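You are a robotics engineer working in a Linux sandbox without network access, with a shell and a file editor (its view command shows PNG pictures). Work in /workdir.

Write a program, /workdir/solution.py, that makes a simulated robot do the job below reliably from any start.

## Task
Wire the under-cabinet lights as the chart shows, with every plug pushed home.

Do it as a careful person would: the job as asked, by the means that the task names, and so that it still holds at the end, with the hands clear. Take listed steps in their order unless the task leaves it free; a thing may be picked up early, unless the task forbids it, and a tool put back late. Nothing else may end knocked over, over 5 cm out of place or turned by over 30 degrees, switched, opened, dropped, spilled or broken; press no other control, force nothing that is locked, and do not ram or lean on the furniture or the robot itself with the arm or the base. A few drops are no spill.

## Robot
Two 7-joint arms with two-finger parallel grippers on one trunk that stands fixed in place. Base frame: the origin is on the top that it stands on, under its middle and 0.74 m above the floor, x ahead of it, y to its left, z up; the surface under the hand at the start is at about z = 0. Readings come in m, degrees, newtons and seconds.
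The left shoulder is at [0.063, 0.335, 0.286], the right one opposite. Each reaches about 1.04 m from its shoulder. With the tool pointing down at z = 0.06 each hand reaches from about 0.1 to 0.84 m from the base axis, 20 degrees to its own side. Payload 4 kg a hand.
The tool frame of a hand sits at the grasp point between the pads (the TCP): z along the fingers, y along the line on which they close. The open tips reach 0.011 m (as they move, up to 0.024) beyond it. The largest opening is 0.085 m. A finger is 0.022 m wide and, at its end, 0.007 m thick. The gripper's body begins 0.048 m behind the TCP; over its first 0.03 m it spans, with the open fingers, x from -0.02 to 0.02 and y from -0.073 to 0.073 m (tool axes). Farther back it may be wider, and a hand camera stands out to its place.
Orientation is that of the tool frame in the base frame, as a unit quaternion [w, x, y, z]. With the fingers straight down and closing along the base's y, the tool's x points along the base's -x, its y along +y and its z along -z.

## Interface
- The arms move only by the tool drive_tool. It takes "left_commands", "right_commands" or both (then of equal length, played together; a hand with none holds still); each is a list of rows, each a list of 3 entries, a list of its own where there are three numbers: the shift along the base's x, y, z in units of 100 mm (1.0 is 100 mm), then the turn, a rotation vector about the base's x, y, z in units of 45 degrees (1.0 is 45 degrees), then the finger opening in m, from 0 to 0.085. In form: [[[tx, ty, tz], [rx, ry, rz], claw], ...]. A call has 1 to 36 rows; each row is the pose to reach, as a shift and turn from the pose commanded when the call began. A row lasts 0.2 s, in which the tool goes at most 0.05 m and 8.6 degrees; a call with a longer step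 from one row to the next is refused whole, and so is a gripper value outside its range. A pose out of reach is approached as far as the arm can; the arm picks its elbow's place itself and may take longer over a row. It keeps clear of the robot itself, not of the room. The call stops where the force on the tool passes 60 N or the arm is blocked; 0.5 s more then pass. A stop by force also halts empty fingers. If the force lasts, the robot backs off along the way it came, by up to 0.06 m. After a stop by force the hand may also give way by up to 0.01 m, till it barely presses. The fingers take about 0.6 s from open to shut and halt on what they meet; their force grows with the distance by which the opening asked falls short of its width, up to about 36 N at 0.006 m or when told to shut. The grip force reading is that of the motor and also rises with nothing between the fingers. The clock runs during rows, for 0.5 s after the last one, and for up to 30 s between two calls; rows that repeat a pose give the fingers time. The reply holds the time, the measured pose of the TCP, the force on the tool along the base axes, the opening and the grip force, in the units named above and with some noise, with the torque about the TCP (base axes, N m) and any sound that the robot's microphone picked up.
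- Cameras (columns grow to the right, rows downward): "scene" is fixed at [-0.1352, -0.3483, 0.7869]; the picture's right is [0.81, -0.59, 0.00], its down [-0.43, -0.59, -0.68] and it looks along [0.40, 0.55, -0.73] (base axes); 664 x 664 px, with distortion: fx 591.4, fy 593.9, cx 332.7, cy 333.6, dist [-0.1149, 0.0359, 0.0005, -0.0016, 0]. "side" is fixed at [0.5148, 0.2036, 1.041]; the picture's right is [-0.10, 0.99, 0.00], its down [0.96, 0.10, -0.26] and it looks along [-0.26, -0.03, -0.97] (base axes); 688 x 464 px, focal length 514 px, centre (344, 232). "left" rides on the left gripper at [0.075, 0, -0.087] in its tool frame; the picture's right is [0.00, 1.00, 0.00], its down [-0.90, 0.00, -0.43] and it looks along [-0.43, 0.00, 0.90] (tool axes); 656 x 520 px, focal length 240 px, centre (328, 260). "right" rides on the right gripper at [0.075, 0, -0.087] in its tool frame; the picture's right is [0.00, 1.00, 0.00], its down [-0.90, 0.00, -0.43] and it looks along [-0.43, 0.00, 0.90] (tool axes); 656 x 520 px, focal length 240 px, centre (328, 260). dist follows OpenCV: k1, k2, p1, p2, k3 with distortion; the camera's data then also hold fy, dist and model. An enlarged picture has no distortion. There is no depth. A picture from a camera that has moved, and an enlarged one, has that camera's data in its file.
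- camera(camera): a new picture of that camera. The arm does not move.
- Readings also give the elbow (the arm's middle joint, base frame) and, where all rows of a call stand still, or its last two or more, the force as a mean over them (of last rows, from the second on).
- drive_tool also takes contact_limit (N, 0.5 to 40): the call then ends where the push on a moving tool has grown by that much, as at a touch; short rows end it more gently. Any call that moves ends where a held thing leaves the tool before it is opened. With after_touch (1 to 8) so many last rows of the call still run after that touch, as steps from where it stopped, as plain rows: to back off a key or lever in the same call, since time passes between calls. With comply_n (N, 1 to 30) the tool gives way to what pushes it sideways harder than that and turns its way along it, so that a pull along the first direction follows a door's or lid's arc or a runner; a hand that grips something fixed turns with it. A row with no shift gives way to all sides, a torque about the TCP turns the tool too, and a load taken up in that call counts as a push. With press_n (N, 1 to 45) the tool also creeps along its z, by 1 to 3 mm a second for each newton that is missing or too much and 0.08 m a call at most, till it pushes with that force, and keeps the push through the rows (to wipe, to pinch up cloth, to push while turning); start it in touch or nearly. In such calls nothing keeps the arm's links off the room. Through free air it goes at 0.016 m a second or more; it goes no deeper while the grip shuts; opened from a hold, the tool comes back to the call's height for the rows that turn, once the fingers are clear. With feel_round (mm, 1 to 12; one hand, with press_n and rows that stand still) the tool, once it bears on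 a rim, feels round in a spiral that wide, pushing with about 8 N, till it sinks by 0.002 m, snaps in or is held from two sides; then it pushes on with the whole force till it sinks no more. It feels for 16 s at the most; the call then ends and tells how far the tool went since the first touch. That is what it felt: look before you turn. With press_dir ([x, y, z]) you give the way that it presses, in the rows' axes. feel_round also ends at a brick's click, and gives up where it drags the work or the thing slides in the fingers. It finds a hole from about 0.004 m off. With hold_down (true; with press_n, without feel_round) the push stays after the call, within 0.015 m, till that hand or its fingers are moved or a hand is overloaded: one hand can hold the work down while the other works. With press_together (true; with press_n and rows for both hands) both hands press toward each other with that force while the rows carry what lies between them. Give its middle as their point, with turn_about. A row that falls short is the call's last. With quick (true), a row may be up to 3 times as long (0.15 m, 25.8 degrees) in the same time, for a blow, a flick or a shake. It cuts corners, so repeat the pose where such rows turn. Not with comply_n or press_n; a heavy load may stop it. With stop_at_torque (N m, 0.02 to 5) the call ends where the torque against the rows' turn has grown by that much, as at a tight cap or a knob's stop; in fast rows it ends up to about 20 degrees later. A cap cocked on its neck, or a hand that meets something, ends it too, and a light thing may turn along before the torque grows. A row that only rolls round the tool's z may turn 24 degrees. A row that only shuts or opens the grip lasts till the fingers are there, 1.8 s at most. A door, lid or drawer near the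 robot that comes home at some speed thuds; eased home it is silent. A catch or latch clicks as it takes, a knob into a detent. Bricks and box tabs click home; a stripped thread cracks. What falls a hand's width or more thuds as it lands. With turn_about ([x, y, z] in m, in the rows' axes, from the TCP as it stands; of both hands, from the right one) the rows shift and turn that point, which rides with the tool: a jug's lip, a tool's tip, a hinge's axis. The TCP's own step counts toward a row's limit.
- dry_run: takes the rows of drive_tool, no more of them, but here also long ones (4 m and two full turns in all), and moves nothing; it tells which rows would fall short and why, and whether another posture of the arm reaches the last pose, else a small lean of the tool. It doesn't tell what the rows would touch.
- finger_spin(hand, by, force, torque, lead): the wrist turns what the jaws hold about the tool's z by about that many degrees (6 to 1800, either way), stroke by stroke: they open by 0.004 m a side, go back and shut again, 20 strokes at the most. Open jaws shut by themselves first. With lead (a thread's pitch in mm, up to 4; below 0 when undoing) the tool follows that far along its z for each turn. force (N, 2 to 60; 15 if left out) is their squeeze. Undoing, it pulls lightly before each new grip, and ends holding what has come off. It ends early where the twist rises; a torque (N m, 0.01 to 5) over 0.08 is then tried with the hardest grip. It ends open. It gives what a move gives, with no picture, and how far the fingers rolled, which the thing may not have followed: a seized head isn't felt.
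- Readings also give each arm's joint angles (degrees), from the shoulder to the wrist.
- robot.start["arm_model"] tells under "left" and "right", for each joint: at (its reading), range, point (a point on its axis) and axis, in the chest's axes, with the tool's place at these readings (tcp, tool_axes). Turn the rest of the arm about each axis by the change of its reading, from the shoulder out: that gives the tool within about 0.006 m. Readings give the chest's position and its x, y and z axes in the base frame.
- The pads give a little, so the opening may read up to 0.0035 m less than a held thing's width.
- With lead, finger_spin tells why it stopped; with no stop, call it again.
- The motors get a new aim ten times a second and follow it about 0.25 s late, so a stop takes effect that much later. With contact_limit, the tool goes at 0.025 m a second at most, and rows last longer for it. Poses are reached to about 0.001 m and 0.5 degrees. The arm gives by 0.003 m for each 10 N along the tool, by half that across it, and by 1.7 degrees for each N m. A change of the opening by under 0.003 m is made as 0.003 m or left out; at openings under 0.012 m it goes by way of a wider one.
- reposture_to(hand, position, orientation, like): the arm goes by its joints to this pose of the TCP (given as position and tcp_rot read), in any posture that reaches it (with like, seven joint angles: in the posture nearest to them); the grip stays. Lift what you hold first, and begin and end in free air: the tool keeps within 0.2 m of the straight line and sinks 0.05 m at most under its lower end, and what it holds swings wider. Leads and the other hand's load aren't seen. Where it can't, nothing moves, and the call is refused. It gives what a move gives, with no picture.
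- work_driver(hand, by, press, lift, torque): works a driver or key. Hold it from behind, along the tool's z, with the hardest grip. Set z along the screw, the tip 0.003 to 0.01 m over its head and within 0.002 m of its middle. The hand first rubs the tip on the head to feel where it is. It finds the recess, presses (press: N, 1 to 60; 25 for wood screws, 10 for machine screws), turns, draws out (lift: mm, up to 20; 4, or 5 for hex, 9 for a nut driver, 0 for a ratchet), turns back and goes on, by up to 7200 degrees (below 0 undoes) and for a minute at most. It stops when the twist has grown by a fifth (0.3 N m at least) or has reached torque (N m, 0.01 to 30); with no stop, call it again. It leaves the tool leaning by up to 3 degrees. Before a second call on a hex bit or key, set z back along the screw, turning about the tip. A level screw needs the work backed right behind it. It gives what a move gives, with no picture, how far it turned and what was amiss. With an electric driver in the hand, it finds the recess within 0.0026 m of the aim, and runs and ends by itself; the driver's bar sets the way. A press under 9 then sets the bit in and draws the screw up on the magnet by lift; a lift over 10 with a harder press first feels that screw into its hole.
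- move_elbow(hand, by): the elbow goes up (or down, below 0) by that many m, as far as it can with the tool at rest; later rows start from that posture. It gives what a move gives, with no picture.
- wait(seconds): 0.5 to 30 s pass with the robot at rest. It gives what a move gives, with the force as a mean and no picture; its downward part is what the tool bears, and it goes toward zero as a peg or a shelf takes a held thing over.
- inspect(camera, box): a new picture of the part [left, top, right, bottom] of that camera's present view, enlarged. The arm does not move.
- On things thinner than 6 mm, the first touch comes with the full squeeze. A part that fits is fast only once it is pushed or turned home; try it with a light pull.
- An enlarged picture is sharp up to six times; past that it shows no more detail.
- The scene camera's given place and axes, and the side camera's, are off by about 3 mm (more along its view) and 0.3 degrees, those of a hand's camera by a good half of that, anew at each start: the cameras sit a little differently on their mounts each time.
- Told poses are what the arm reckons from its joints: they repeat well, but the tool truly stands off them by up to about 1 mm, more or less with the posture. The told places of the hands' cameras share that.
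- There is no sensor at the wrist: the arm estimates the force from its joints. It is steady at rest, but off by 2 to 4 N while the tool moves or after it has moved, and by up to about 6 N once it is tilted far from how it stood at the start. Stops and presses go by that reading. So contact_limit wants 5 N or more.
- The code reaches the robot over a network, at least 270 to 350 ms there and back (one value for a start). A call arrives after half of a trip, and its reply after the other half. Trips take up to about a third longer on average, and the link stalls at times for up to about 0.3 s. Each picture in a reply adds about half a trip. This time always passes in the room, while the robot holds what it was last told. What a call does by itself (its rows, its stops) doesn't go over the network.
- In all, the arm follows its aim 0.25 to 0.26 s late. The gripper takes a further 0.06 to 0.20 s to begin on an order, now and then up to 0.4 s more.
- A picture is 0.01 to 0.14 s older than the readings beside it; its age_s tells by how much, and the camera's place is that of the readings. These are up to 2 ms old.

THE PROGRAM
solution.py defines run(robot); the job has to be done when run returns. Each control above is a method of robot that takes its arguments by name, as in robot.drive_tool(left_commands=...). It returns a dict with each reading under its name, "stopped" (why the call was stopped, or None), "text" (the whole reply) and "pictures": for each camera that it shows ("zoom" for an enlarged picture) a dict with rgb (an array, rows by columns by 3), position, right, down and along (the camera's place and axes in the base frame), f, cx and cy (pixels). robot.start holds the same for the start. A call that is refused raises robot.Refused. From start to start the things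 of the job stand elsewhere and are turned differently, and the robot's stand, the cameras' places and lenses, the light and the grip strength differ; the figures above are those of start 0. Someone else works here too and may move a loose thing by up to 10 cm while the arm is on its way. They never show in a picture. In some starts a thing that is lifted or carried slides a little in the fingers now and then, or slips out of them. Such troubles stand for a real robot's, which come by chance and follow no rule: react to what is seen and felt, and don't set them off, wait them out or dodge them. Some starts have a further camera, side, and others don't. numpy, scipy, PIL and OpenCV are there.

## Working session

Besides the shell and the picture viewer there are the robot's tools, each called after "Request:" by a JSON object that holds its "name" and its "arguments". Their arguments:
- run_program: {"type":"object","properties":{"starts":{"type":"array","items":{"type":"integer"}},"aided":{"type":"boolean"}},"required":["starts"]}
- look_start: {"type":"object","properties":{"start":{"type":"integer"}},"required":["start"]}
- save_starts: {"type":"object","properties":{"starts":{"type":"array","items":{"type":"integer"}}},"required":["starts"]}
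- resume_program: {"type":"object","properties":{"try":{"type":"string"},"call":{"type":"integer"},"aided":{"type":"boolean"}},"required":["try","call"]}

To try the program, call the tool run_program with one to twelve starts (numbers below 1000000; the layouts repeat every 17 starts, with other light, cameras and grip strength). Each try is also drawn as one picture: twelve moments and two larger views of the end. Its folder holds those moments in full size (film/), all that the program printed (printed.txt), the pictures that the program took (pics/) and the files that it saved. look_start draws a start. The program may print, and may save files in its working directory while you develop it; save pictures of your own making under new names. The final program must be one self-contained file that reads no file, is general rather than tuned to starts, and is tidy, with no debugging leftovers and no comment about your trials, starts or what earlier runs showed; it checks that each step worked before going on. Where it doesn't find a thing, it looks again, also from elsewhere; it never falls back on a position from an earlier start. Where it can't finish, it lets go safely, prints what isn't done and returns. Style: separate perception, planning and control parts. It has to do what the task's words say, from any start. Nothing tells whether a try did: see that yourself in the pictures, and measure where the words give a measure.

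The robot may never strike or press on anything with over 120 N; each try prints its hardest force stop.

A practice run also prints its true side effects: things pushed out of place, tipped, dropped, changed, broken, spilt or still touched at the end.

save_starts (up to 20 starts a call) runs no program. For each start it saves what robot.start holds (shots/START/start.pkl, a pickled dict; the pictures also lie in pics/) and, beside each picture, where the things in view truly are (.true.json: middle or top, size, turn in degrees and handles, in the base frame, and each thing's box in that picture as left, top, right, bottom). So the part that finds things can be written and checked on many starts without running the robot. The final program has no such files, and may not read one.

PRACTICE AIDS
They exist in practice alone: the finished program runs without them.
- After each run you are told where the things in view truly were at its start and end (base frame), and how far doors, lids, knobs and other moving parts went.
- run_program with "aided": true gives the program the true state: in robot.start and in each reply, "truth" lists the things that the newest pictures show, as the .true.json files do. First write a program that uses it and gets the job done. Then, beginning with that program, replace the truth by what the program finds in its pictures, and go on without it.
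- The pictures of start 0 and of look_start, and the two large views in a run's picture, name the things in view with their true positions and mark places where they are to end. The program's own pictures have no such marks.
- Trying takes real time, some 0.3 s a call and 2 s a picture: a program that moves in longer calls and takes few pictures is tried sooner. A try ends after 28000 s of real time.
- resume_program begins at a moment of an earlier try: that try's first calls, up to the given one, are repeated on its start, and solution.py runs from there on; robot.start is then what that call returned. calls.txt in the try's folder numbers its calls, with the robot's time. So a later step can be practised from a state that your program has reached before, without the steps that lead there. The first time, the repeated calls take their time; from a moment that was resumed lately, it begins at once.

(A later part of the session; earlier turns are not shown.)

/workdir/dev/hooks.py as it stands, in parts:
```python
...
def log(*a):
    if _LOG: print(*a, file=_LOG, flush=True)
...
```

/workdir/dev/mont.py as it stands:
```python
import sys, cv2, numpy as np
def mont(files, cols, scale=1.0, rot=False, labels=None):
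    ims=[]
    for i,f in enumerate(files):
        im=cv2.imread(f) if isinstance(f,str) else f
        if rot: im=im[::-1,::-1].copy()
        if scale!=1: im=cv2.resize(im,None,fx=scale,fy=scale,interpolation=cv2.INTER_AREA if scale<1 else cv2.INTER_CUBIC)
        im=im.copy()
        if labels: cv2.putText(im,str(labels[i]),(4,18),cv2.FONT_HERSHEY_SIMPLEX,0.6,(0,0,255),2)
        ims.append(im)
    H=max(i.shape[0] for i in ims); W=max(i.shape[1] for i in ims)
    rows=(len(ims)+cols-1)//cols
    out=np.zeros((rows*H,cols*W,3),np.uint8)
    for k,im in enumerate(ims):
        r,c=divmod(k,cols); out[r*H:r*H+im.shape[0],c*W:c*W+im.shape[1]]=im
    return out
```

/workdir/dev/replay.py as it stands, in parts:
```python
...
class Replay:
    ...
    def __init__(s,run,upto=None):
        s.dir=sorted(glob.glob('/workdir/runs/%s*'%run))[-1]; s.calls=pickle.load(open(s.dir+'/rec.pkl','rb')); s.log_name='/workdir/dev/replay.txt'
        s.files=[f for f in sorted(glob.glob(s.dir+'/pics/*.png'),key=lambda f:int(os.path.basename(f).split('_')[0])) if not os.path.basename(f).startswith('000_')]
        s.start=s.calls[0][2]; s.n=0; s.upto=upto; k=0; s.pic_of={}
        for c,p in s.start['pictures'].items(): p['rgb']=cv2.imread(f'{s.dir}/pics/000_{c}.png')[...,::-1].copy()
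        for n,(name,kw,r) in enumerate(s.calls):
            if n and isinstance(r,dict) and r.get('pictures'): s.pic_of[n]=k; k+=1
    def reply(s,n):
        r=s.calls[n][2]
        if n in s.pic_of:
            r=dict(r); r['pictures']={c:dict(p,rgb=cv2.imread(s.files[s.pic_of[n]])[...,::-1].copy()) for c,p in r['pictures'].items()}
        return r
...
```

```bash
cd /workdir; grep -v "pic[0-9]* inspect" runs/008_start0/log.txt | grep -v '^   #.*[0-9] *$' | cut -c1-260 | sed 's/the force on the tool changed.*/TOUCH/' | head -150
```

```text
calibrate [0.4s] left True [  -0.7851    1.6803    2.1732    1.665    -2.5702   -1.2764   -1.6131   -1.0276 -873.7091] [0.4324 0.1169 0.    ]
calibrate [0.3s] right True [   1.2464    0.5435    4.5475    1.9293    1.4821    0.23     -2.2463   -0.4935 -827.898 ] [0.4318 0.1175 0.    ]
survey [3.6s] y=0.26 b[0.316 0.237]h5>1 c110 | b[0.321 0.181]h7>0 c110 | b[0.375 0.432]h-11>3 c113 | b[0.386 0.487]h-10>2 c113 | w[0.347 0.059]h-12>None c139 | w[0.359 0.114]h-12>None c139
finger_room [0.0s] b[0.386 0.487]h-10 0.002 err [-0.2225  1.3766  0.0749] dh 1.2
finger_room [0.0s] b[0.375 0.432]h-11 0.002 err [-0.3937  1.0286 -0.0355] dh 0.1
plan_transfer [0.1s] left b[0.375 0.432]h-11 -> DIMMER IN pitch 0 roll 0 seat -10 cost 1.6
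finger_room [0.0s] b[0.376 0.432]h-11 0.002 err [0.2853 1.5014 0.3777] dh -0.1
sight_sockets [0.0s] ['DIMMER IN'] of ['DIMMER IN'] miss [0.8942 0.0053]
fit_held_plug [0.0s] match 0.70 0.95 moved [0.1175 0.5182 0.243 ] [ 0.  -0.   0.1] err [1.1329 1.8222 0.2713] dh 0.3
   #39 t85.0 l 1 {'contact_limit': 7} [0.4129 0.3433 0.0513] [ -0.2 -10.   -0.8] F [1.8, 0.4, -0.9] w 0.012 j7 -129.5 ["stopped in row 1 (left hand): TOUCH
   #40 t87.9 l 10 {'press_n': 14, 'press_dir': [1.0, 0.0, 0.0]} [0.4176 0.3434 0.0512] [  0.1 -10.1  -1.5] F [-14.0, 1.7, 4.7] w 0.012 j7 -130.8 ['heard: snap']
push_home [0.0s] True at [ 0.0512  0.1607 -0.264 ]
survey [3.9s] y=0.26 b[0.32  0.181]h8>1 c143 | b[0.315 0.238]h4>0 c143 | b[0.388 0.483]h18>DIMMER IN c150 | w[0.346 0.059]h-11>None c10 | w[ 0.299 -0.011]h-5>None c9 | w[0.358 0.111]h-23>None c9
finger_room [0.0s] b[0.388 0.483]h18 0.002 err [1.81   0.7366 0.1157] dh 0.3
plan_transfer [0.0s] left b[0.388 0.483]h18 -> DRIVER OUT pitch -8 roll 0 seat -10 cost 1.3
finger_room [0.0s] b[0.388 0.483]h18 0.002 err [1.7427 0.9738 0.21  ] dh -0.3
sight_sockets [0.0s] ['DRIVER OUT'] of ['DRIVER OUT'] miss [0.6203 0.0333]
fit_held_plug [0.0s] match 0.82 0.91 moved [-0.077   0.2654  0.8232] [-0.1  0.1  1.7] err [0.7432 1.2854 0.5232] dh 0.3
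   #57 t118.9 l 1 {'contact_limit': 7} [0.4097 0.4244 0.0524] [  0.4 -10.3  -9.7] F [0.3, -0.1, -1.6] w 0.012 j7 -130.7 ["stopped in row 1 (left hand): TOUCH
   #58 t127.8 l 3 {'press_n': 14, 'press_dir': [1.0, -0.0, 0.0], 'feel_round': 4} [0.42   0.4248 0.0528] [ -0.3 -10.2 -12.5] F [-2.0, 0.5, 0.0] w 0.012 j7 -133.0 ['the left tool went since the first touch: [0.0072, 0.0003, 0.0002]', 'heard: snap', 'stopped in 
push_home [0.0s] True at [ 0.09    0.1478 -0.1893]
survey [3.8s] y=0.09 b[0.316 0.237]h5>1 c145 | b[0.321 0.181]h5>0 c145 | w[0.359 0.114]h-12>3 c102 | w[0.347 0.059]h-13>2 c102 | w[ 0.277 -0.206]h-21>7 c97 | w[ 0.299 -0.011]h-6>6 c97 | w[ 0.282 -0.07 ]h-15>5 c97 | w[ 0.299 -0.155]h-22>4 c97
finger_room [0.0s] b[0.316 0.237]h5 0.002 err [ 1.191   0.5685 -0.016 ] dh 0.3
finger_room [0.0s] b[0.321 0.181]h5 0.002 err [ 0.8784 -0.2283 -0.1554] dh -0.8
plan_transfer [0.1s] left b[0.321 0.181]h5 -> CONTROLLER IN pitch -8 roll 0 seat 0 cost 0.6
finger_room [0.0s] b[0.321 0.181]h6 0.002 err [ 1.0282 -0.5291  0.2955] dh -0.5
sight_sockets [0.0s] ['CONTROLLER IN'] of ['CONTROLLER IN'] miss [0.0219 0.2201]
fit_held_plug [0.0s] match 0.95 0.93 moved [0.2942 0.1716 0.2355] [ 0.1  0.  -1.1] err [1.7803 0.5297 0.2506] dh -0.0
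   #76 t166.4 l 1 {'contact_limit': 7} [0.4145 0.1171 0.0528] [-0.1 -0.2 -6.1] F [2.7, -0.7, -2.2] w 0.012 j7 134.6 ["stopped in row 1 (left hand): TOUCH
   #78 t172.3 l 10 {'press_n': 24, 'press_dir': [1.0, 0.0, 0.0]} [0.4207 0.1167 0.0531] [-0.4  0.3 -7.9] F [-23.6, 1.2, 5.3] w 0.012 j7 136.0 ['heard: snap']
push_home [0.0s] True at [ 1.0793 -0.098  -0.4483]
survey [3.4s] y=0.09 b[0.317 0.237]h16>CONTROLLER IN c150 | w[0.347 0.059]h-13>5 c149 | w[ 0.3   -0.011]h-7>3 c151 | w[ 0.282 -0.07 ]h-15>2 c151 | w[ 0.277 -0.208]h-25>6 c148 | w[0.359 0.114]h-11>1 c149 | w[ 0.299 -0.157]h-23>4 c148
finger_room [0.0s] b[0.317 0.237]h16 0.002 err [ 1.0513 -0.4463 -0.0986] dh 0.5
plan_transfer [0.0s] left b[0.317 0.237]h16 -> DIMMER OUT pitch -8 roll 0 seat 10 cost 0.8
finger_room [0.0s] b[0.318 0.237]h15 0.002 err [ 1.5318 -0.1506  0.2553] dh -0.1
sight_sockets [0.0s] ['DIMMER OUT'] of ['DIMMER OUT'] miss [0.5916 0.1559]
fit_held_plug [0.0s] match 0.74 0.93 moved [0.0593 0.4275 0.064 ] [ 0.3  0.1 -1.5] err [1.5715 0.5792 0.5589] dh 0.4
   #95 t202.7 l 1 {'contact_limit': 7} [0.4137 0.2975 0.0511] [-0.2 10.  -6.6] F [0.9, 2.4, -1.2] w 0.012 j7 143.7 ["stopped in row 1 (left hand): TOUCH
   #97 t208.4 l 10 {'press_n': 24, 'press_dir': [1.0, -0.0, 0.0]} [0.4197 0.2974 0.0518] [-0.2 10.  -8. ] F [-24.8, -0.4, 8.5] w 0.012 j7 145.1 ['heard: snap']
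push_home [0.0s] True at [ 0.6074  0.4331 -0.5764]
survey [2.2s] y=-0.01 w[ 0.3   -0.011]h-6>3 c151 | w[0.347 0.059]h-12>2 c149 | w[0.359 0.114]h-14>1 c149 | w[ 0.282 -0.07 ]h-15>0 c151 | w[ 0.278 -0.207]h-23>5 c149 | w[ 0.299 -0.156]h-22>4 c149
finger_room [0.0s] w[0.359 0.114]h-14 0.0048 err [2.1921 0.3042 0.0769] dh -0.8
finger_room [0.0s] w[0.347 0.059]h-12 0.002 err [ 1.2563 -0.7852 -0.058 ] dh -0.3
plan_transfer [0.1s] left w[0.347 0.059]h-12 -> CONTROLLER 3 pitch 0 roll 0 seat 0 cost 0.1
finger_room [0.0s] w[0.347 0.059]h-12 0.002 err [ 0.7862 -0.4999  1.195 ] dh -0.3
sight_sockets [0.0s] ['CONTROLLER 3'] of ['CONTROLLER 3'] miss [0.0594 0.0648]
fit_held_plug [0.0s] match 0.81 0.94 moved [-0.0483  0.3699  0.0514] [ 0.1 -0.1 -0.6] err [1.4396 0.0092 1.2997] dh 0.2
   #114 t237.1 l 1 {'contact_limit': 7} [0.4126 0.0029 0.0514] [-0.7  0.1  0.8] F [1.0, -0.9, -0.7] w 0.012 j7 117.4 ["stopped in row 1 (left hand): TOUCH
   #115 t239.9 l 10 {'press_n': 14, 'press_dir': [1.0, 0.0, 0.0]} [0.4182 0.0027 0.0516] [-0.5  0.5 -0. ] F [-13.7, 2.2, 2.9] w 0.012 j7 118.3 ['heard: snap']
push_home [0.0s] True at [0.2401 0.2427 0.2029]
survey [2.4s] y=-0.01 w[ 0.282 -0.07 ]h-15>1 c149 | w[ 0.3   -0.011]h-7>0 c149 | w[ 0.299 -0.156]h-21>3 c149 | w[ 0.278 -0.207]h-22>2 c149 | w[0.358 0.114]h10>CONTROLLER 3 c150
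finger_room [0.0s] w[0.358 0.114]h10 0.002 err [-0.0872  1.2201 -0.0764] dh 7.7
plan_transfer [0.1s] left w[0.358 0.114]h10 -> SINK pitch 0 roll 0 seat 10 cost 0.2
finger_room [0.0s] w[0.36  0.114]h1 None err [ 1.7345 -0.3478  0.5076] dh -0.7
advance raised Setback('the plug is covered')
survey [2.3s] y=-0.01 w[ 0.3   -0.011]h-7>2 c150 | w[ 0.299 -0.156]h-21>3 c148 | w[ 0.283 -0.07 ]h-15>0 c150 | w[ 0.278 -0.207]h-25>1 c148 | w[0.359 0.115]h9>CONTROLLER 3 c150
finger_room [0.0s] w[0.359 0.115]h9 0.002 err [1.1552 1.4316 0.0045] dh 7.1
plan_transfer [0.0s] none
plan_tug [0.2s] w[0.359 0.115]h9 left at [0.2517 0.1325 0.0018] h195 pitch 20 open 0.016 shift [-0.075  -0.1299  0.    ] cost 3.5
   #133 t275.1 l 1 {'contact_limit': 6} [0.2623 0.1354 0.0262] [-164.7    0.1   20. ] F [-0.1, 0.1, -0.1] w 0.0156 j7 -25.8 ["stopped in row 1 (left hand): TOUCH
survey [2.4s] y=-0.01 w[ 0.299 -0.011]h-6>2 c104 | w[0.271 0.056]h47>CONTROLLER 3 c104 | w[ 0.283 -0.073]h-15>0 c104 | w[ 0.299 -0.156]h-20>4 c149 | w[ 0.278 -0.207]h-25>3 c149
finger_room [0.0s] w[0.271 0.056]h47 0.002 err [-0.0127 -1.4366 -0.1813] dh -0.6
plan_transfer [0.1s] left w[0.271 0.056]h47 -> SINK pitch 0 roll 0 seat 10 cost 0.5
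finger_room [0.0s] w[0.27  0.057]h48 0.002 err [ 0.0701 -0.6736  1.1686] dh -0.1
sight_sockets [0.0s] ['SINK'] of ['SINK'] miss [0.3209 0.0343]
fit_held_plug [0.0s] match 0.91 0.92 moved [-0.1009  0.3573  0.0322] [ 0.4 -0.1 -1.6] err [0.5244 0.1875 0.7802] dh 0.4
   #153 t319.4 l 1 {'contact_limit': 7} [0.4134 0.2012 0.0516] [ 0.  10.   1.4] F [2.2, 0.1, 0.9] w 0.012 j7 119.0 ["stopped in row 1 (left hand): TOUCH
   #154 t322.3 l 10 {'press_n': 14, 'press_dir': [1.0, 0.0, 0.0]} [0.418  0.2011 0.0518] [-0.2 10.2  0.6] F [-13.8, -0.3, 6.5] w 0.012 j7 120.5 ['heard: snap']
push_home [0.0s] True at [-0.0736  0.3957  0.3077]
survey [2.1s] y=-0.13 w[ 0.283 -0.074]h-16>3 c116 | w[ 0.277 -0.207]h-25>2 c139 | w[ 0.299 -0.155]h-21>1 c139 | w[0.309 0.01 ]h-6>0 c116
finger_room [0.0s] w[0.309 0.01 ]h-6 0.0048 err [ 0.6871 -0.3097 -0.1503] dh -0.7
finger_room [0.0s] w[ 0.283 -0.074]h-16 0.002 err [ 1.1856 -0.7251 -0.0929] dh -1.3
plan_transfer [0.1s] left w[ 0.283 -0.074]h-16 -> RANGE pitch 0 roll 0 seat 0 cost 0.0
finger_room [0.0s] w[ 0.283 -0.073]h-15 0.002 err [0.5072 0.2636 1.1617] dh -0.3
sight_sockets [0.0s] ['RANGE'] of ['RANGE'] miss [0.0483 0.1757]
fit_held_plug [0.0s] match 0.90 0.86 moved [-0.4732  0.5177  0.2384] [ 0.3 -0.1 -0.3] err [ 0.4039 -0.2648  0.9038] dh 0.5
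   #171 t350.9 l 1 {'contact_limit': 7} [ 0.4112 -0.1002  0.052 ] [-0.3  0.2  0.3] F [1.2, 0.4, -1.1] w 0.012 j7 108.3 ["stopped in row 1 (left hand): TOUCH
   #173 t356.6 l 10 {'press_n': 24, 'press_dir': [1.0, -0.0, 0.0]} [ 0.4188 -0.1006  0.0521] [-0.9  0.8 -1.2] F [-24.6, 9.1, 9.2] w 0.012 j7 111.0 ['heard: snap']
push_home [0.0s] True at [-0.2033  0.1302  0.2348]
survey [1.9s] y=-0.13 w[0.315 0.015]h26>RANGE c149 | w[ 0.299 -0.156]h-21>2 c148 | w[ 0.278 -0.207]h-24>1 c148
finger_room [0.0s] w[0.315 0.015]h26 0.0048 err [ 1.1591 -0.4918 -0.09  ] dh 0.2
plan_transfer [0.1s] left w[0.315 0.015]h26 -> CONTROLLER 1 pitch 0 roll 0 seat 0 cost 1.0
finger_room [0.0s] w[0.315 0.015]h25 0.0048 err [ 1.1568 -0.2984  0.438 ] dh -0.6
sight_sockets [0.0s] ['CONTROLLER 1'] of ['CONTROLLER 1'] miss [0.0811 0.0841]
fit_held_plug [0.0s] match 0.92 0.92 moved [0.8704 0.1177 0.8843] [0.  0.  0.2] err [ 0.2953 -0.4082  1.5912] dh -0.1
   #190 t385.4 l 1 {'contact_limit': 7} [0.4082 0.0788 0.0544] [-0.1 -0.2  0.2] F [-0.6, 0.7, 0.1] w 0.012 j7 114.6 ["stopped in row 1 (left hand): TOUCH
   #191 t398.9 l 3 {'press_n': 14, 'press_dir': [1.0, -0.0, 0.0], 'feel_round': 4} [0.4152 0.0792 0.0565] [-1.4  0.2 -5.7] F [-1.1, -2.2, -0.4] w 0.012 j7 121.9 ['the left tool went since the first touch: [0.0048, 0.0003, 0.0022]', 'stopped in row 3 (left hand
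   #193 t404.8 l 10 {'press_n': 34, 'press_dir': [1.0, -0.0, 0.0]} [0.4229 0.0791 0.0551] [-2.1  0.7 -8.3] F [-33.6, 1.3, 6.7] w 0.012 j7 124.9 ['heard: snap']
push_home [0.0s] True at [ 2.547   0.2318 -1.0182]
survey [1.6s] y=-0.20 w[ 0.299 -0.155]h-20>1 c146 | w[ 0.277 -0.207]h-24>0 c146
finger_room [0.0s] w[ 0.299 -0.155]h-20 0.002 err [ 1.176  -1.4453 -0.0682] dh -0.4
finger_room [0.0s] w[ 0.277 -0.207]h-24 0.002 err [ 1.4256 -1.2801 -0.2046] dh -0.9
plan_transfer [0.1s] left w[ 0.277 -0.207]h-24 -> PANTRY pitch 0 roll 0 seat 0 cost 0.0
finger_room [0.0s] w[ 0.277 -0.205]h-23 0.002 err [0.8804 0.2083 0.914 ] dh 0.2
sight_sockets [0.0s] ['PANTRY'] of ['PANTRY'] miss [0.2176 0.1049]
fit_held_plug [0.0s] match 0.92 0.95 moved [-0.6681  0.3715  0.69  ] [ 0.2 -0.   1.4] err [ 0.836  -0.3283  1.7587] dh 0.5
   #210 t434.2 l 1 {'contact_limit': 7} [ 0.4136 -0.2151  0.0511] [-0.1 -0.1 -1.7] F [0.3, 1.3, -1.9] w 0.012 j7 108.3 ["stopped in row 1 (left hand): TOUCH
   #211 t437.1 l 10 {'press_n': 14, 'press_dir': [1.0, -0.0, 0.0]} [ 0.4193 -0.2156  0.0512] [-0.4  0.5 -2.6] F [-11.6, 6.9, 3.3] w 0.012 j7 110.0 ['heard: snap']
push_home [0.0s] True at [0.0665 0.1796 0.3465]
survey [1.6s] y=-0.20 w[ 0.317 -0.15 ]h13>PANTRY c118
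finger_room [0.0s] w[ 0.317 -0.15 ]h13 0.002 err [ 1.046  -2.1703 -0.1239] dh -0.2
plan_transfer [0.0s] left w[ 0.317 -0.15 ]h13 -> CONTROLLER 2 pitch 0 roll 0 seat 0 cost 0.0
finger_room [0.0s] w[ 0.317 -0.149]h13 0.002 err [ 1.1498 -1.2504  0.2746] dh 0.4
sight_sockets [0.0s] ['CONTROLLER 2'] of ['CONTROLLER 2'] miss [0.212  0.0449]
fit_held_plug [0.0s] match 1.00 0.87 moved [-0.2678  0.0377  0.7845] [ 0.2 -0.   1. ] err [ 1.1322 -0.4765  1.2669] dh 0.2
   #228 t466.7 l 1 {'contact_limit': 7} [0.4143 0.0409 0.0522] [-0.5 -0.2 -1.1] F [2.5, 0.1, -2.2] w 0.012 j7 110.7 ["stopped in row 1 (left hand): TOUCH
   #229 t469.5 l 10 {'press_n': 14, 'press_dir': [1.0, -0.0, 0.0]} [0.4187 0.0408 0.0525] [-0.7  0.3 -2.3] F [-14.1, 3.0, 4.8] w 0.012 j7 112.4 ['heard: snap']
push_home [0.0s] True at [ 0.0309  0.1283 -0.0751]
cpu 37.491445161
```

View /workdir/runs/008_start0/film.png

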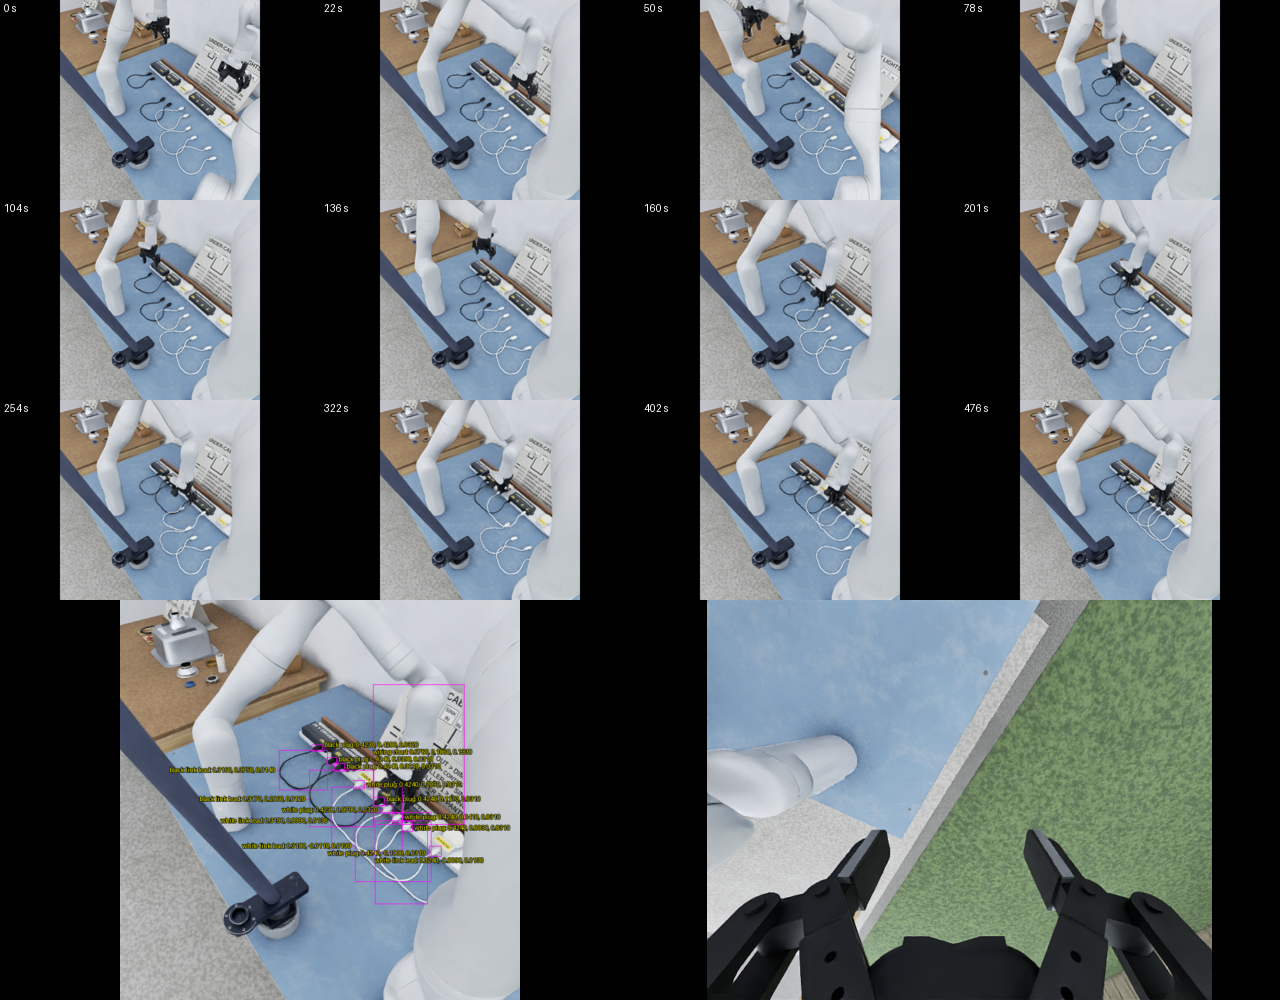

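```bash
cd /workdir; cat > dev/seg.sh <<'E'
#!/bin/bash
# seg.sh RUN from to : log between two call numbers
f=$(ls -d /workdir/runs/$1* | tail -1)/log.txt
awk -v a=$2 -v b=$3 '/^   #/{n=substr($1,2)+0} n>=a&&n<=b' $f | sed 's/the force on the tool changed[^]]*/TOUCH/; s/stopped in row \([0-9]*\) ([a-z]* hand): /r\1 /g; s/, .press_dir.: \[[^]]*\]//' | cut -c1-${4:-300}
E
chmod +x dev/seg.sh; dev/seg.sh 008 39 44;  dev/seg.sh 008 55 61 500; dev/seg.sh 008 129 138; dev/seg.sh 008 188 197 500; cat runs/008_start0/printed.txt | tail; ls runs/008_start0/film
```

```text
   #39 t85.0 l 1 {'contact_limit': 7} [0.4129 0.3433 0.0513] [ -0.2 -10.   -0.8] F [1.8, 0.4, -0.9] w 0.012 j7 -129.5 ["r1 TOUCH]
   #40 t87.9 l 10 {'press_n': 14} [0.4176 0.3434 0.0512] [  0.1 -10.1  -1.5] F [-14.0, 1.7, 4.7] w 0.012 j7 -130.8 ['heard: snap']
push_home [0.0s] True at [ 0.0512  0.1607 -0.264 ]
   #41 t90.0 l 6 {'press_n': 3} [0.4174 0.3434 0.051 ] [  0.1 -10.   -0.9] F [-3.1, 0.1, 0.7] w 0.012 j7 -130.2 
   #42 t91.7 l 3  [0.42   0.3428 0.051 ] [  0.1 -10.   -0.9] F [-0.3, -0.6, 0.2] w 0.0187 j7 -130.4 
   #43 t93.5 l 5  [0.4204 0.3508 0.0953] [  0.2 -10.   -0.7] F [-0.2, 1.0, 0.4] w 0.0187 j7 -135.5 
   #44 t96.1 l 8  [0.2925 0.4585 0.2999] [0.7 0.2 0.2] F [0.6, -0.1, -1.3] w 0.0853 j7 -159.3 
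   #55 t116.2 l 4  [0.4048 0.4256 0.0516] [ -0.3 -10.4  -9.8] F [0.7, 0.2, -2.3] w 0.012 j7 -129.9 
   #56 t117.5 l 2  [0.4059 0.4239 0.0528] [  0.4 -10.3  -9.7] F [-0.1, -0.2, -1.3] w 0.012 j7 -130.4 
   #57 t118.9 l 1 {'contact_limit': 7} [0.4097 0.4244 0.0524] [  0.4 -10.3  -9.7] F [0.3, -0.1, -1.6] w 0.012 j7 -130.7 ["r1 TOUCH]
   #58 t127.8 l 3 {'press_n': 14, 'feel_round': 4} [0.42   0.4248 0.0528] [ -0.3 -10.2 -12.5] F [-2.0, 0.5, 0.0] w 0.012 j7 -133.0 ['the left tool went since the first touch: [0.0072, 0.0003, 0.0002]', 'heard: snap', 'r3 it sank and bears again, or is held from two sides; the commanded pose is now the measured one']
push_home [0.0s] True at [ 0.09    0.1478 -0.1893]
   #59 t129.5 l 3  [0.42   0.4248 0.0528] [ -0.3 -10.2 -12.5] F [-1.3, -0.1, 0.0] w 0.0187 j7 -133.0 
   #60 t131.1 l 4  [0.4296 0.4326 0.0958] [ -0.3 -10.2 -12.5] F [0.2, 0.0, -1.1] w 0.0187 j7 -135.4 
   #61 t136.3 l 21  [0.4338 0.3897 0.1876] [-157.2   -5.6   -7. ] F [-0.6, 0.9, -0.3] w 0.0853 j7 -25.7 
   #129 t269.7 l 8  [0.2816 0.1401 0.0832] [-165.1   -0.    19.7] F [0.7, -0.6, -1.0] w 0.0853 j7 -28.5 
   #130 pic33 inspect {'camera': 'left', 'box': [262, 201, 393, 305]}
   #131 t272.1 l 5  [0.2655 0.136  0.0415] [-165.1   -0.    19.7] F [-0.3, -0.6, 0.1] w 0.0156 j7 -26.9 
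   #132 t273.6 l 3  [0.2616 0.1353 0.0314] [-164.7    0.1   20.1] F [0.0, 0.1, -0.6] w 0.0156 j7 -26.1 
   #133 t275.1 l 1 {'contact_limit': 6} [0.2623 0.1354 0.0262] [-164.7    0.1   20. ] F [-0.1, 0.1, -0.1] w 0.0156 j7 -25.8 ["r1 TOUCH]
   #134 t276.4 l 2  [0.2618 0.1353 0.0272] [-164.7    0.2   20.1] F [0.0, -0.5, -0.9] w 0.0156 j7 -25.8 
   #135 t278.1 l 3  [0.2618 0.1353 0.0271] [-164.7    0.2   20.1] F [0.0, -0.4, -0.9] w 0.0021 j7 -25.8 
   #136 t286.0 l 6 {'contact_limit': 12} [0.186  0.0054 0.0319] [-164.7    0.2   20.1] F [0.5, -1.2, -0.4] w 0.0021 j7 -44.3 
   #137 t287.9 l 3  [0.1866 0.0057 0.0321] [-164.6   -0.1   20.3] F [0.9, -1.3, 0.3] w 0.0192 j7 -44.4 
   #138 t289.8 l 5  [0.202  0.0095 0.0742] [-164.6   -0.1   20.2] F [0.5, -0.4, -1.1] w 0.0192 j7 -46.3 
   #188 t382.7 l 4  [0.4029 0.0779 0.0545] [ 0.3 -0.2  0.1] F [0.7, 0.1, -2.2] w 0.012 j7 113.7 
   #189 t384.0 l 2  [0.4037 0.079  0.0532] [-0.1 -0.2  0.1] F [0.8, -0.7, -1.5] w 0.012 j7 114.2 
   #190 t385.4 l 1 {'contact_limit': 7} [0.4082 0.0788 0.0544] [-0.1 -0.2  0.2] F [-0.6, 0.7, 0.1] w 0.012 j7 114.6 ["r1 TOUCH]
   #191 t398.9 l 3 {'press_n': 14, 'feel_round': 4} [0.4152 0.0792 0.0565] [-1.4  0.2 -5.7] F [-1.1, -2.2, -0.4] w 0.012 j7 121.9 ['the left tool went since the first touch: [0.0048, 0.0003, 0.0022]', 'r3 it sank and bears again, or is held from two sides; the commanded pose is now the measured one']
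   #192 t401.9 l 10 {'press_n': 24} [0.4158 0.079  0.0572] [-2.   0.4 -7.3] F [-24.1, 0.4, 7.2] w 0.012 j7 123.5 
   #193 t404.8 l 10 {'press_n': 34} [0.4229 0.0791 0.0551] [-2.1  0.7 -8.3] F [-33.6, 1.3, 6.7] w 0.012 j7 124.9 ['heard: snap']
push_home [0.0s] True at [ 2.547   0.2318 -1.0182]
   #194 t406.9 l 6 {'press_n': 3} [0.4221 0.079  0.0547] [-1.6  0.3 -6.2] F [-2.4, -2.4, -3.5] w 0.012 j7 122.9 
   #195 t409.0 l 3  [0.4221 0.079  0.0547] [-1.6  0.3 -6.2] F [0.2, -1.8, -0.2] w 0.0187 j7 122.8 
   #196 t410.7 l 4  [0.4293 0.0795 0.1016] [-1.6 -0.1 -5.7] F [-0.1, -0.4, 0.1] w 0.0187 j7 125.4 
   #197 t413.5 l 9  [ 0.3023 -0.0891  0.3005] [ 1.3 -0.   0.1] F [0.8, 0.9, 0.1] w 0.0853 j7 102.2 
00_0s.png
01_22s.png
02_50s.png
03_78s.png
04_104s.png
05_136s.png
06_160s.png
07_201s.png
08_254s.png
09_322s.png
10_402s.png
11_476s.png
```

```bash
cd /workdir/dev; cat > pics.py <<'E'
"""pics.py RUN n1,n2,.. [cols] [scale] : montage of the pictures of these calls (hand pictures turned so that ahead is up)"""
import sys,cv2
from replay import Replay
from mont import mont
R=Replay(sys.argv[1]); ns=[int(x) for x in sys.argv[2].split(',')]; ims=[]
for n in ns:
    p=list(R.reply(n)['pictures'].values())[0]; im=p['rgb'][...,::-1]
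    ims.append(im[::-1,::-1] if R.calls[n][1]['camera'] in('left','right') else cv2.resize(im,(656,520)))
cv2.imwrite('m0.png',mont(ims,int(sys.argv[3]) if len(sys.argv)>3 else 3,float(sys.argv[4]) if len(sys.argv)>4 else 0.6,labels=ns))
E
./seg.sh 008 119 128 120 | grep pic; ./seg.sh 008 176 189 120 | grep pic; python3 pics.py 008 120,121,123,180,187,225 3 0.7 2>&1 | tail -1
```

```text
   #120 pic28 inspect {'camera': 'left', 'box': [0, 0, 370, 293]}
   #121 pic29 inspect {'camera': 'left', 'box': [286, 0, 656, 293]}
   #123 pic30 inspect {'camera': 'left', 'box': [253, 198, 401, 316]}
   #126 pic31 inspect {'camera': 'left', 'box': [0, 0, 370, 293]}
   #127 pic32 inspect {'camera': 'left', 'box': [286, 0, 656, 293]}
   #178 pic42 inspect {'camera': 'left', 'box': [0, 0, 370, 293]}
   #179 pic43 inspect {'camera': 'left', 'box': [286, 0, 656, 293]}
   #181 pic44 inspect {'camera': 'left', 'box': [254, 199, 401, 316]}
   #187 pic45 inspect {'camera': 'left', 'box': [219, 241, 435, 412]}
IndexError: list index out of range
```

```bash
cd /workdir/dev; python3 pics.py 008 120,123,181,178,187,179 3 0.7 2>&1 | tail -1
```

```text
(no output)
```

View /workdir/dev/m0.png

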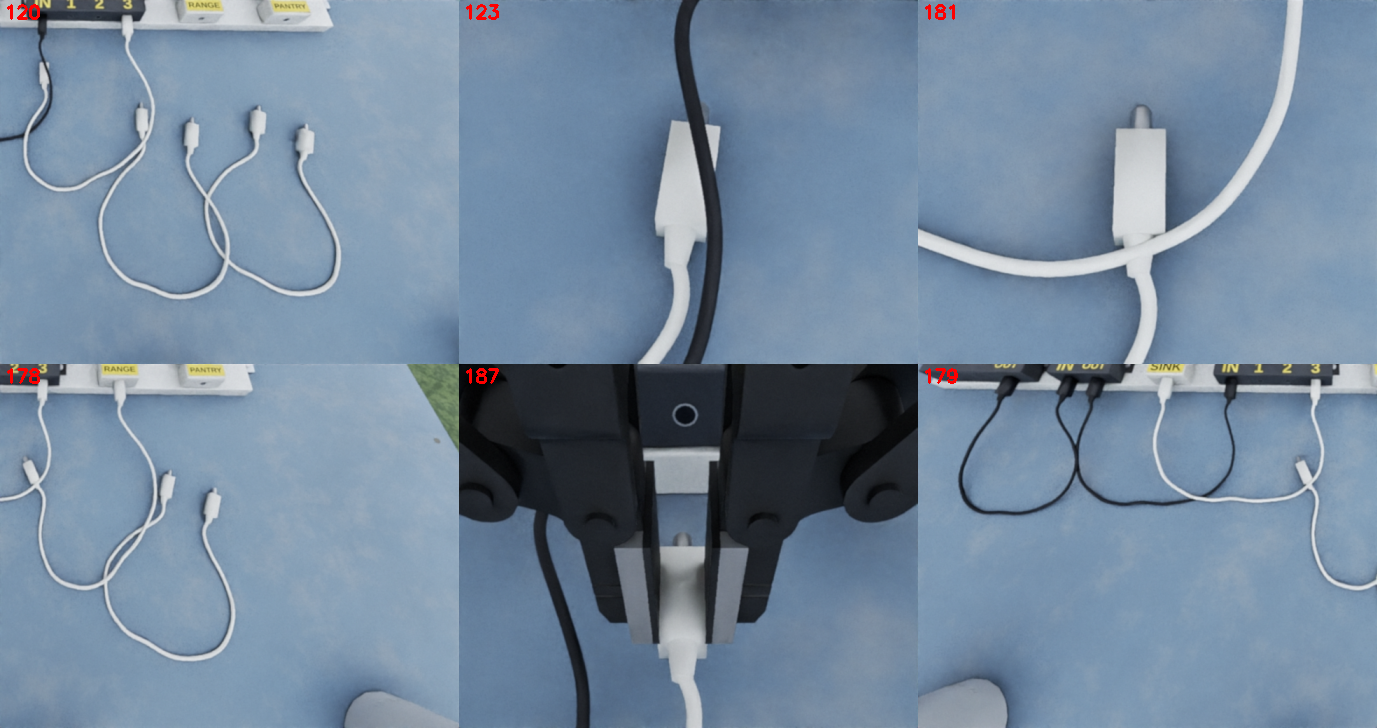

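```bash
cd /workdir; wc -l src/*.py dev/*.py; cat dev/build.sh; ls runs
```

```text
    40 src/00_head.py
   146 src/10_geometry.py
   149 src/20_board.py
   160 src/30_plug.py
   322 src/40_leads.py
    24 src/50_chart.py
   378 src/60_plan.py
   134 src/70_hand.py
   199 src/80_job.py
    30 dev/b0.py
    39 dev/b1.py
    14 dev/e1.py
    26 dev/e2.py
    38 dev/e3.py
    24 dev/e4.py
    43 dev/explib.py
    47 dev/explib2.py
    63 dev/hooks.py
    25 dev/k0.py
    10 dev/lib.py
    16 dev/mont.py
     9 dev/pics.py
    38 dev/replay.py
     8 dev/show.py
    11 dev/spies.py
     8 dev/t_board.py
    20 dev/t_crop.py
    10 dev/t_h2.py
     9 dev/t_h3.py
    16 dev/t_held.py
    22 dev/t_plan.py
    37 dev/t_survey.py
    35 dev/util.py
  2150 total
#!/bin/bash
# build.sh            -> final program
# build.sh a.py b.py  -> program + dev files appended
cd /workdir
cat src/*.py > solution.py
for f in "$@"; do cat dev/$f >> solution.py; done
python3 -c "import ast;ast.parse(open('/workdir/solution.py').read())" && wc -l solution.py
002_start0
003_start0
004_start0
005_start9
006_start0
006_start8
006_start9
007_start0
008_start0
```

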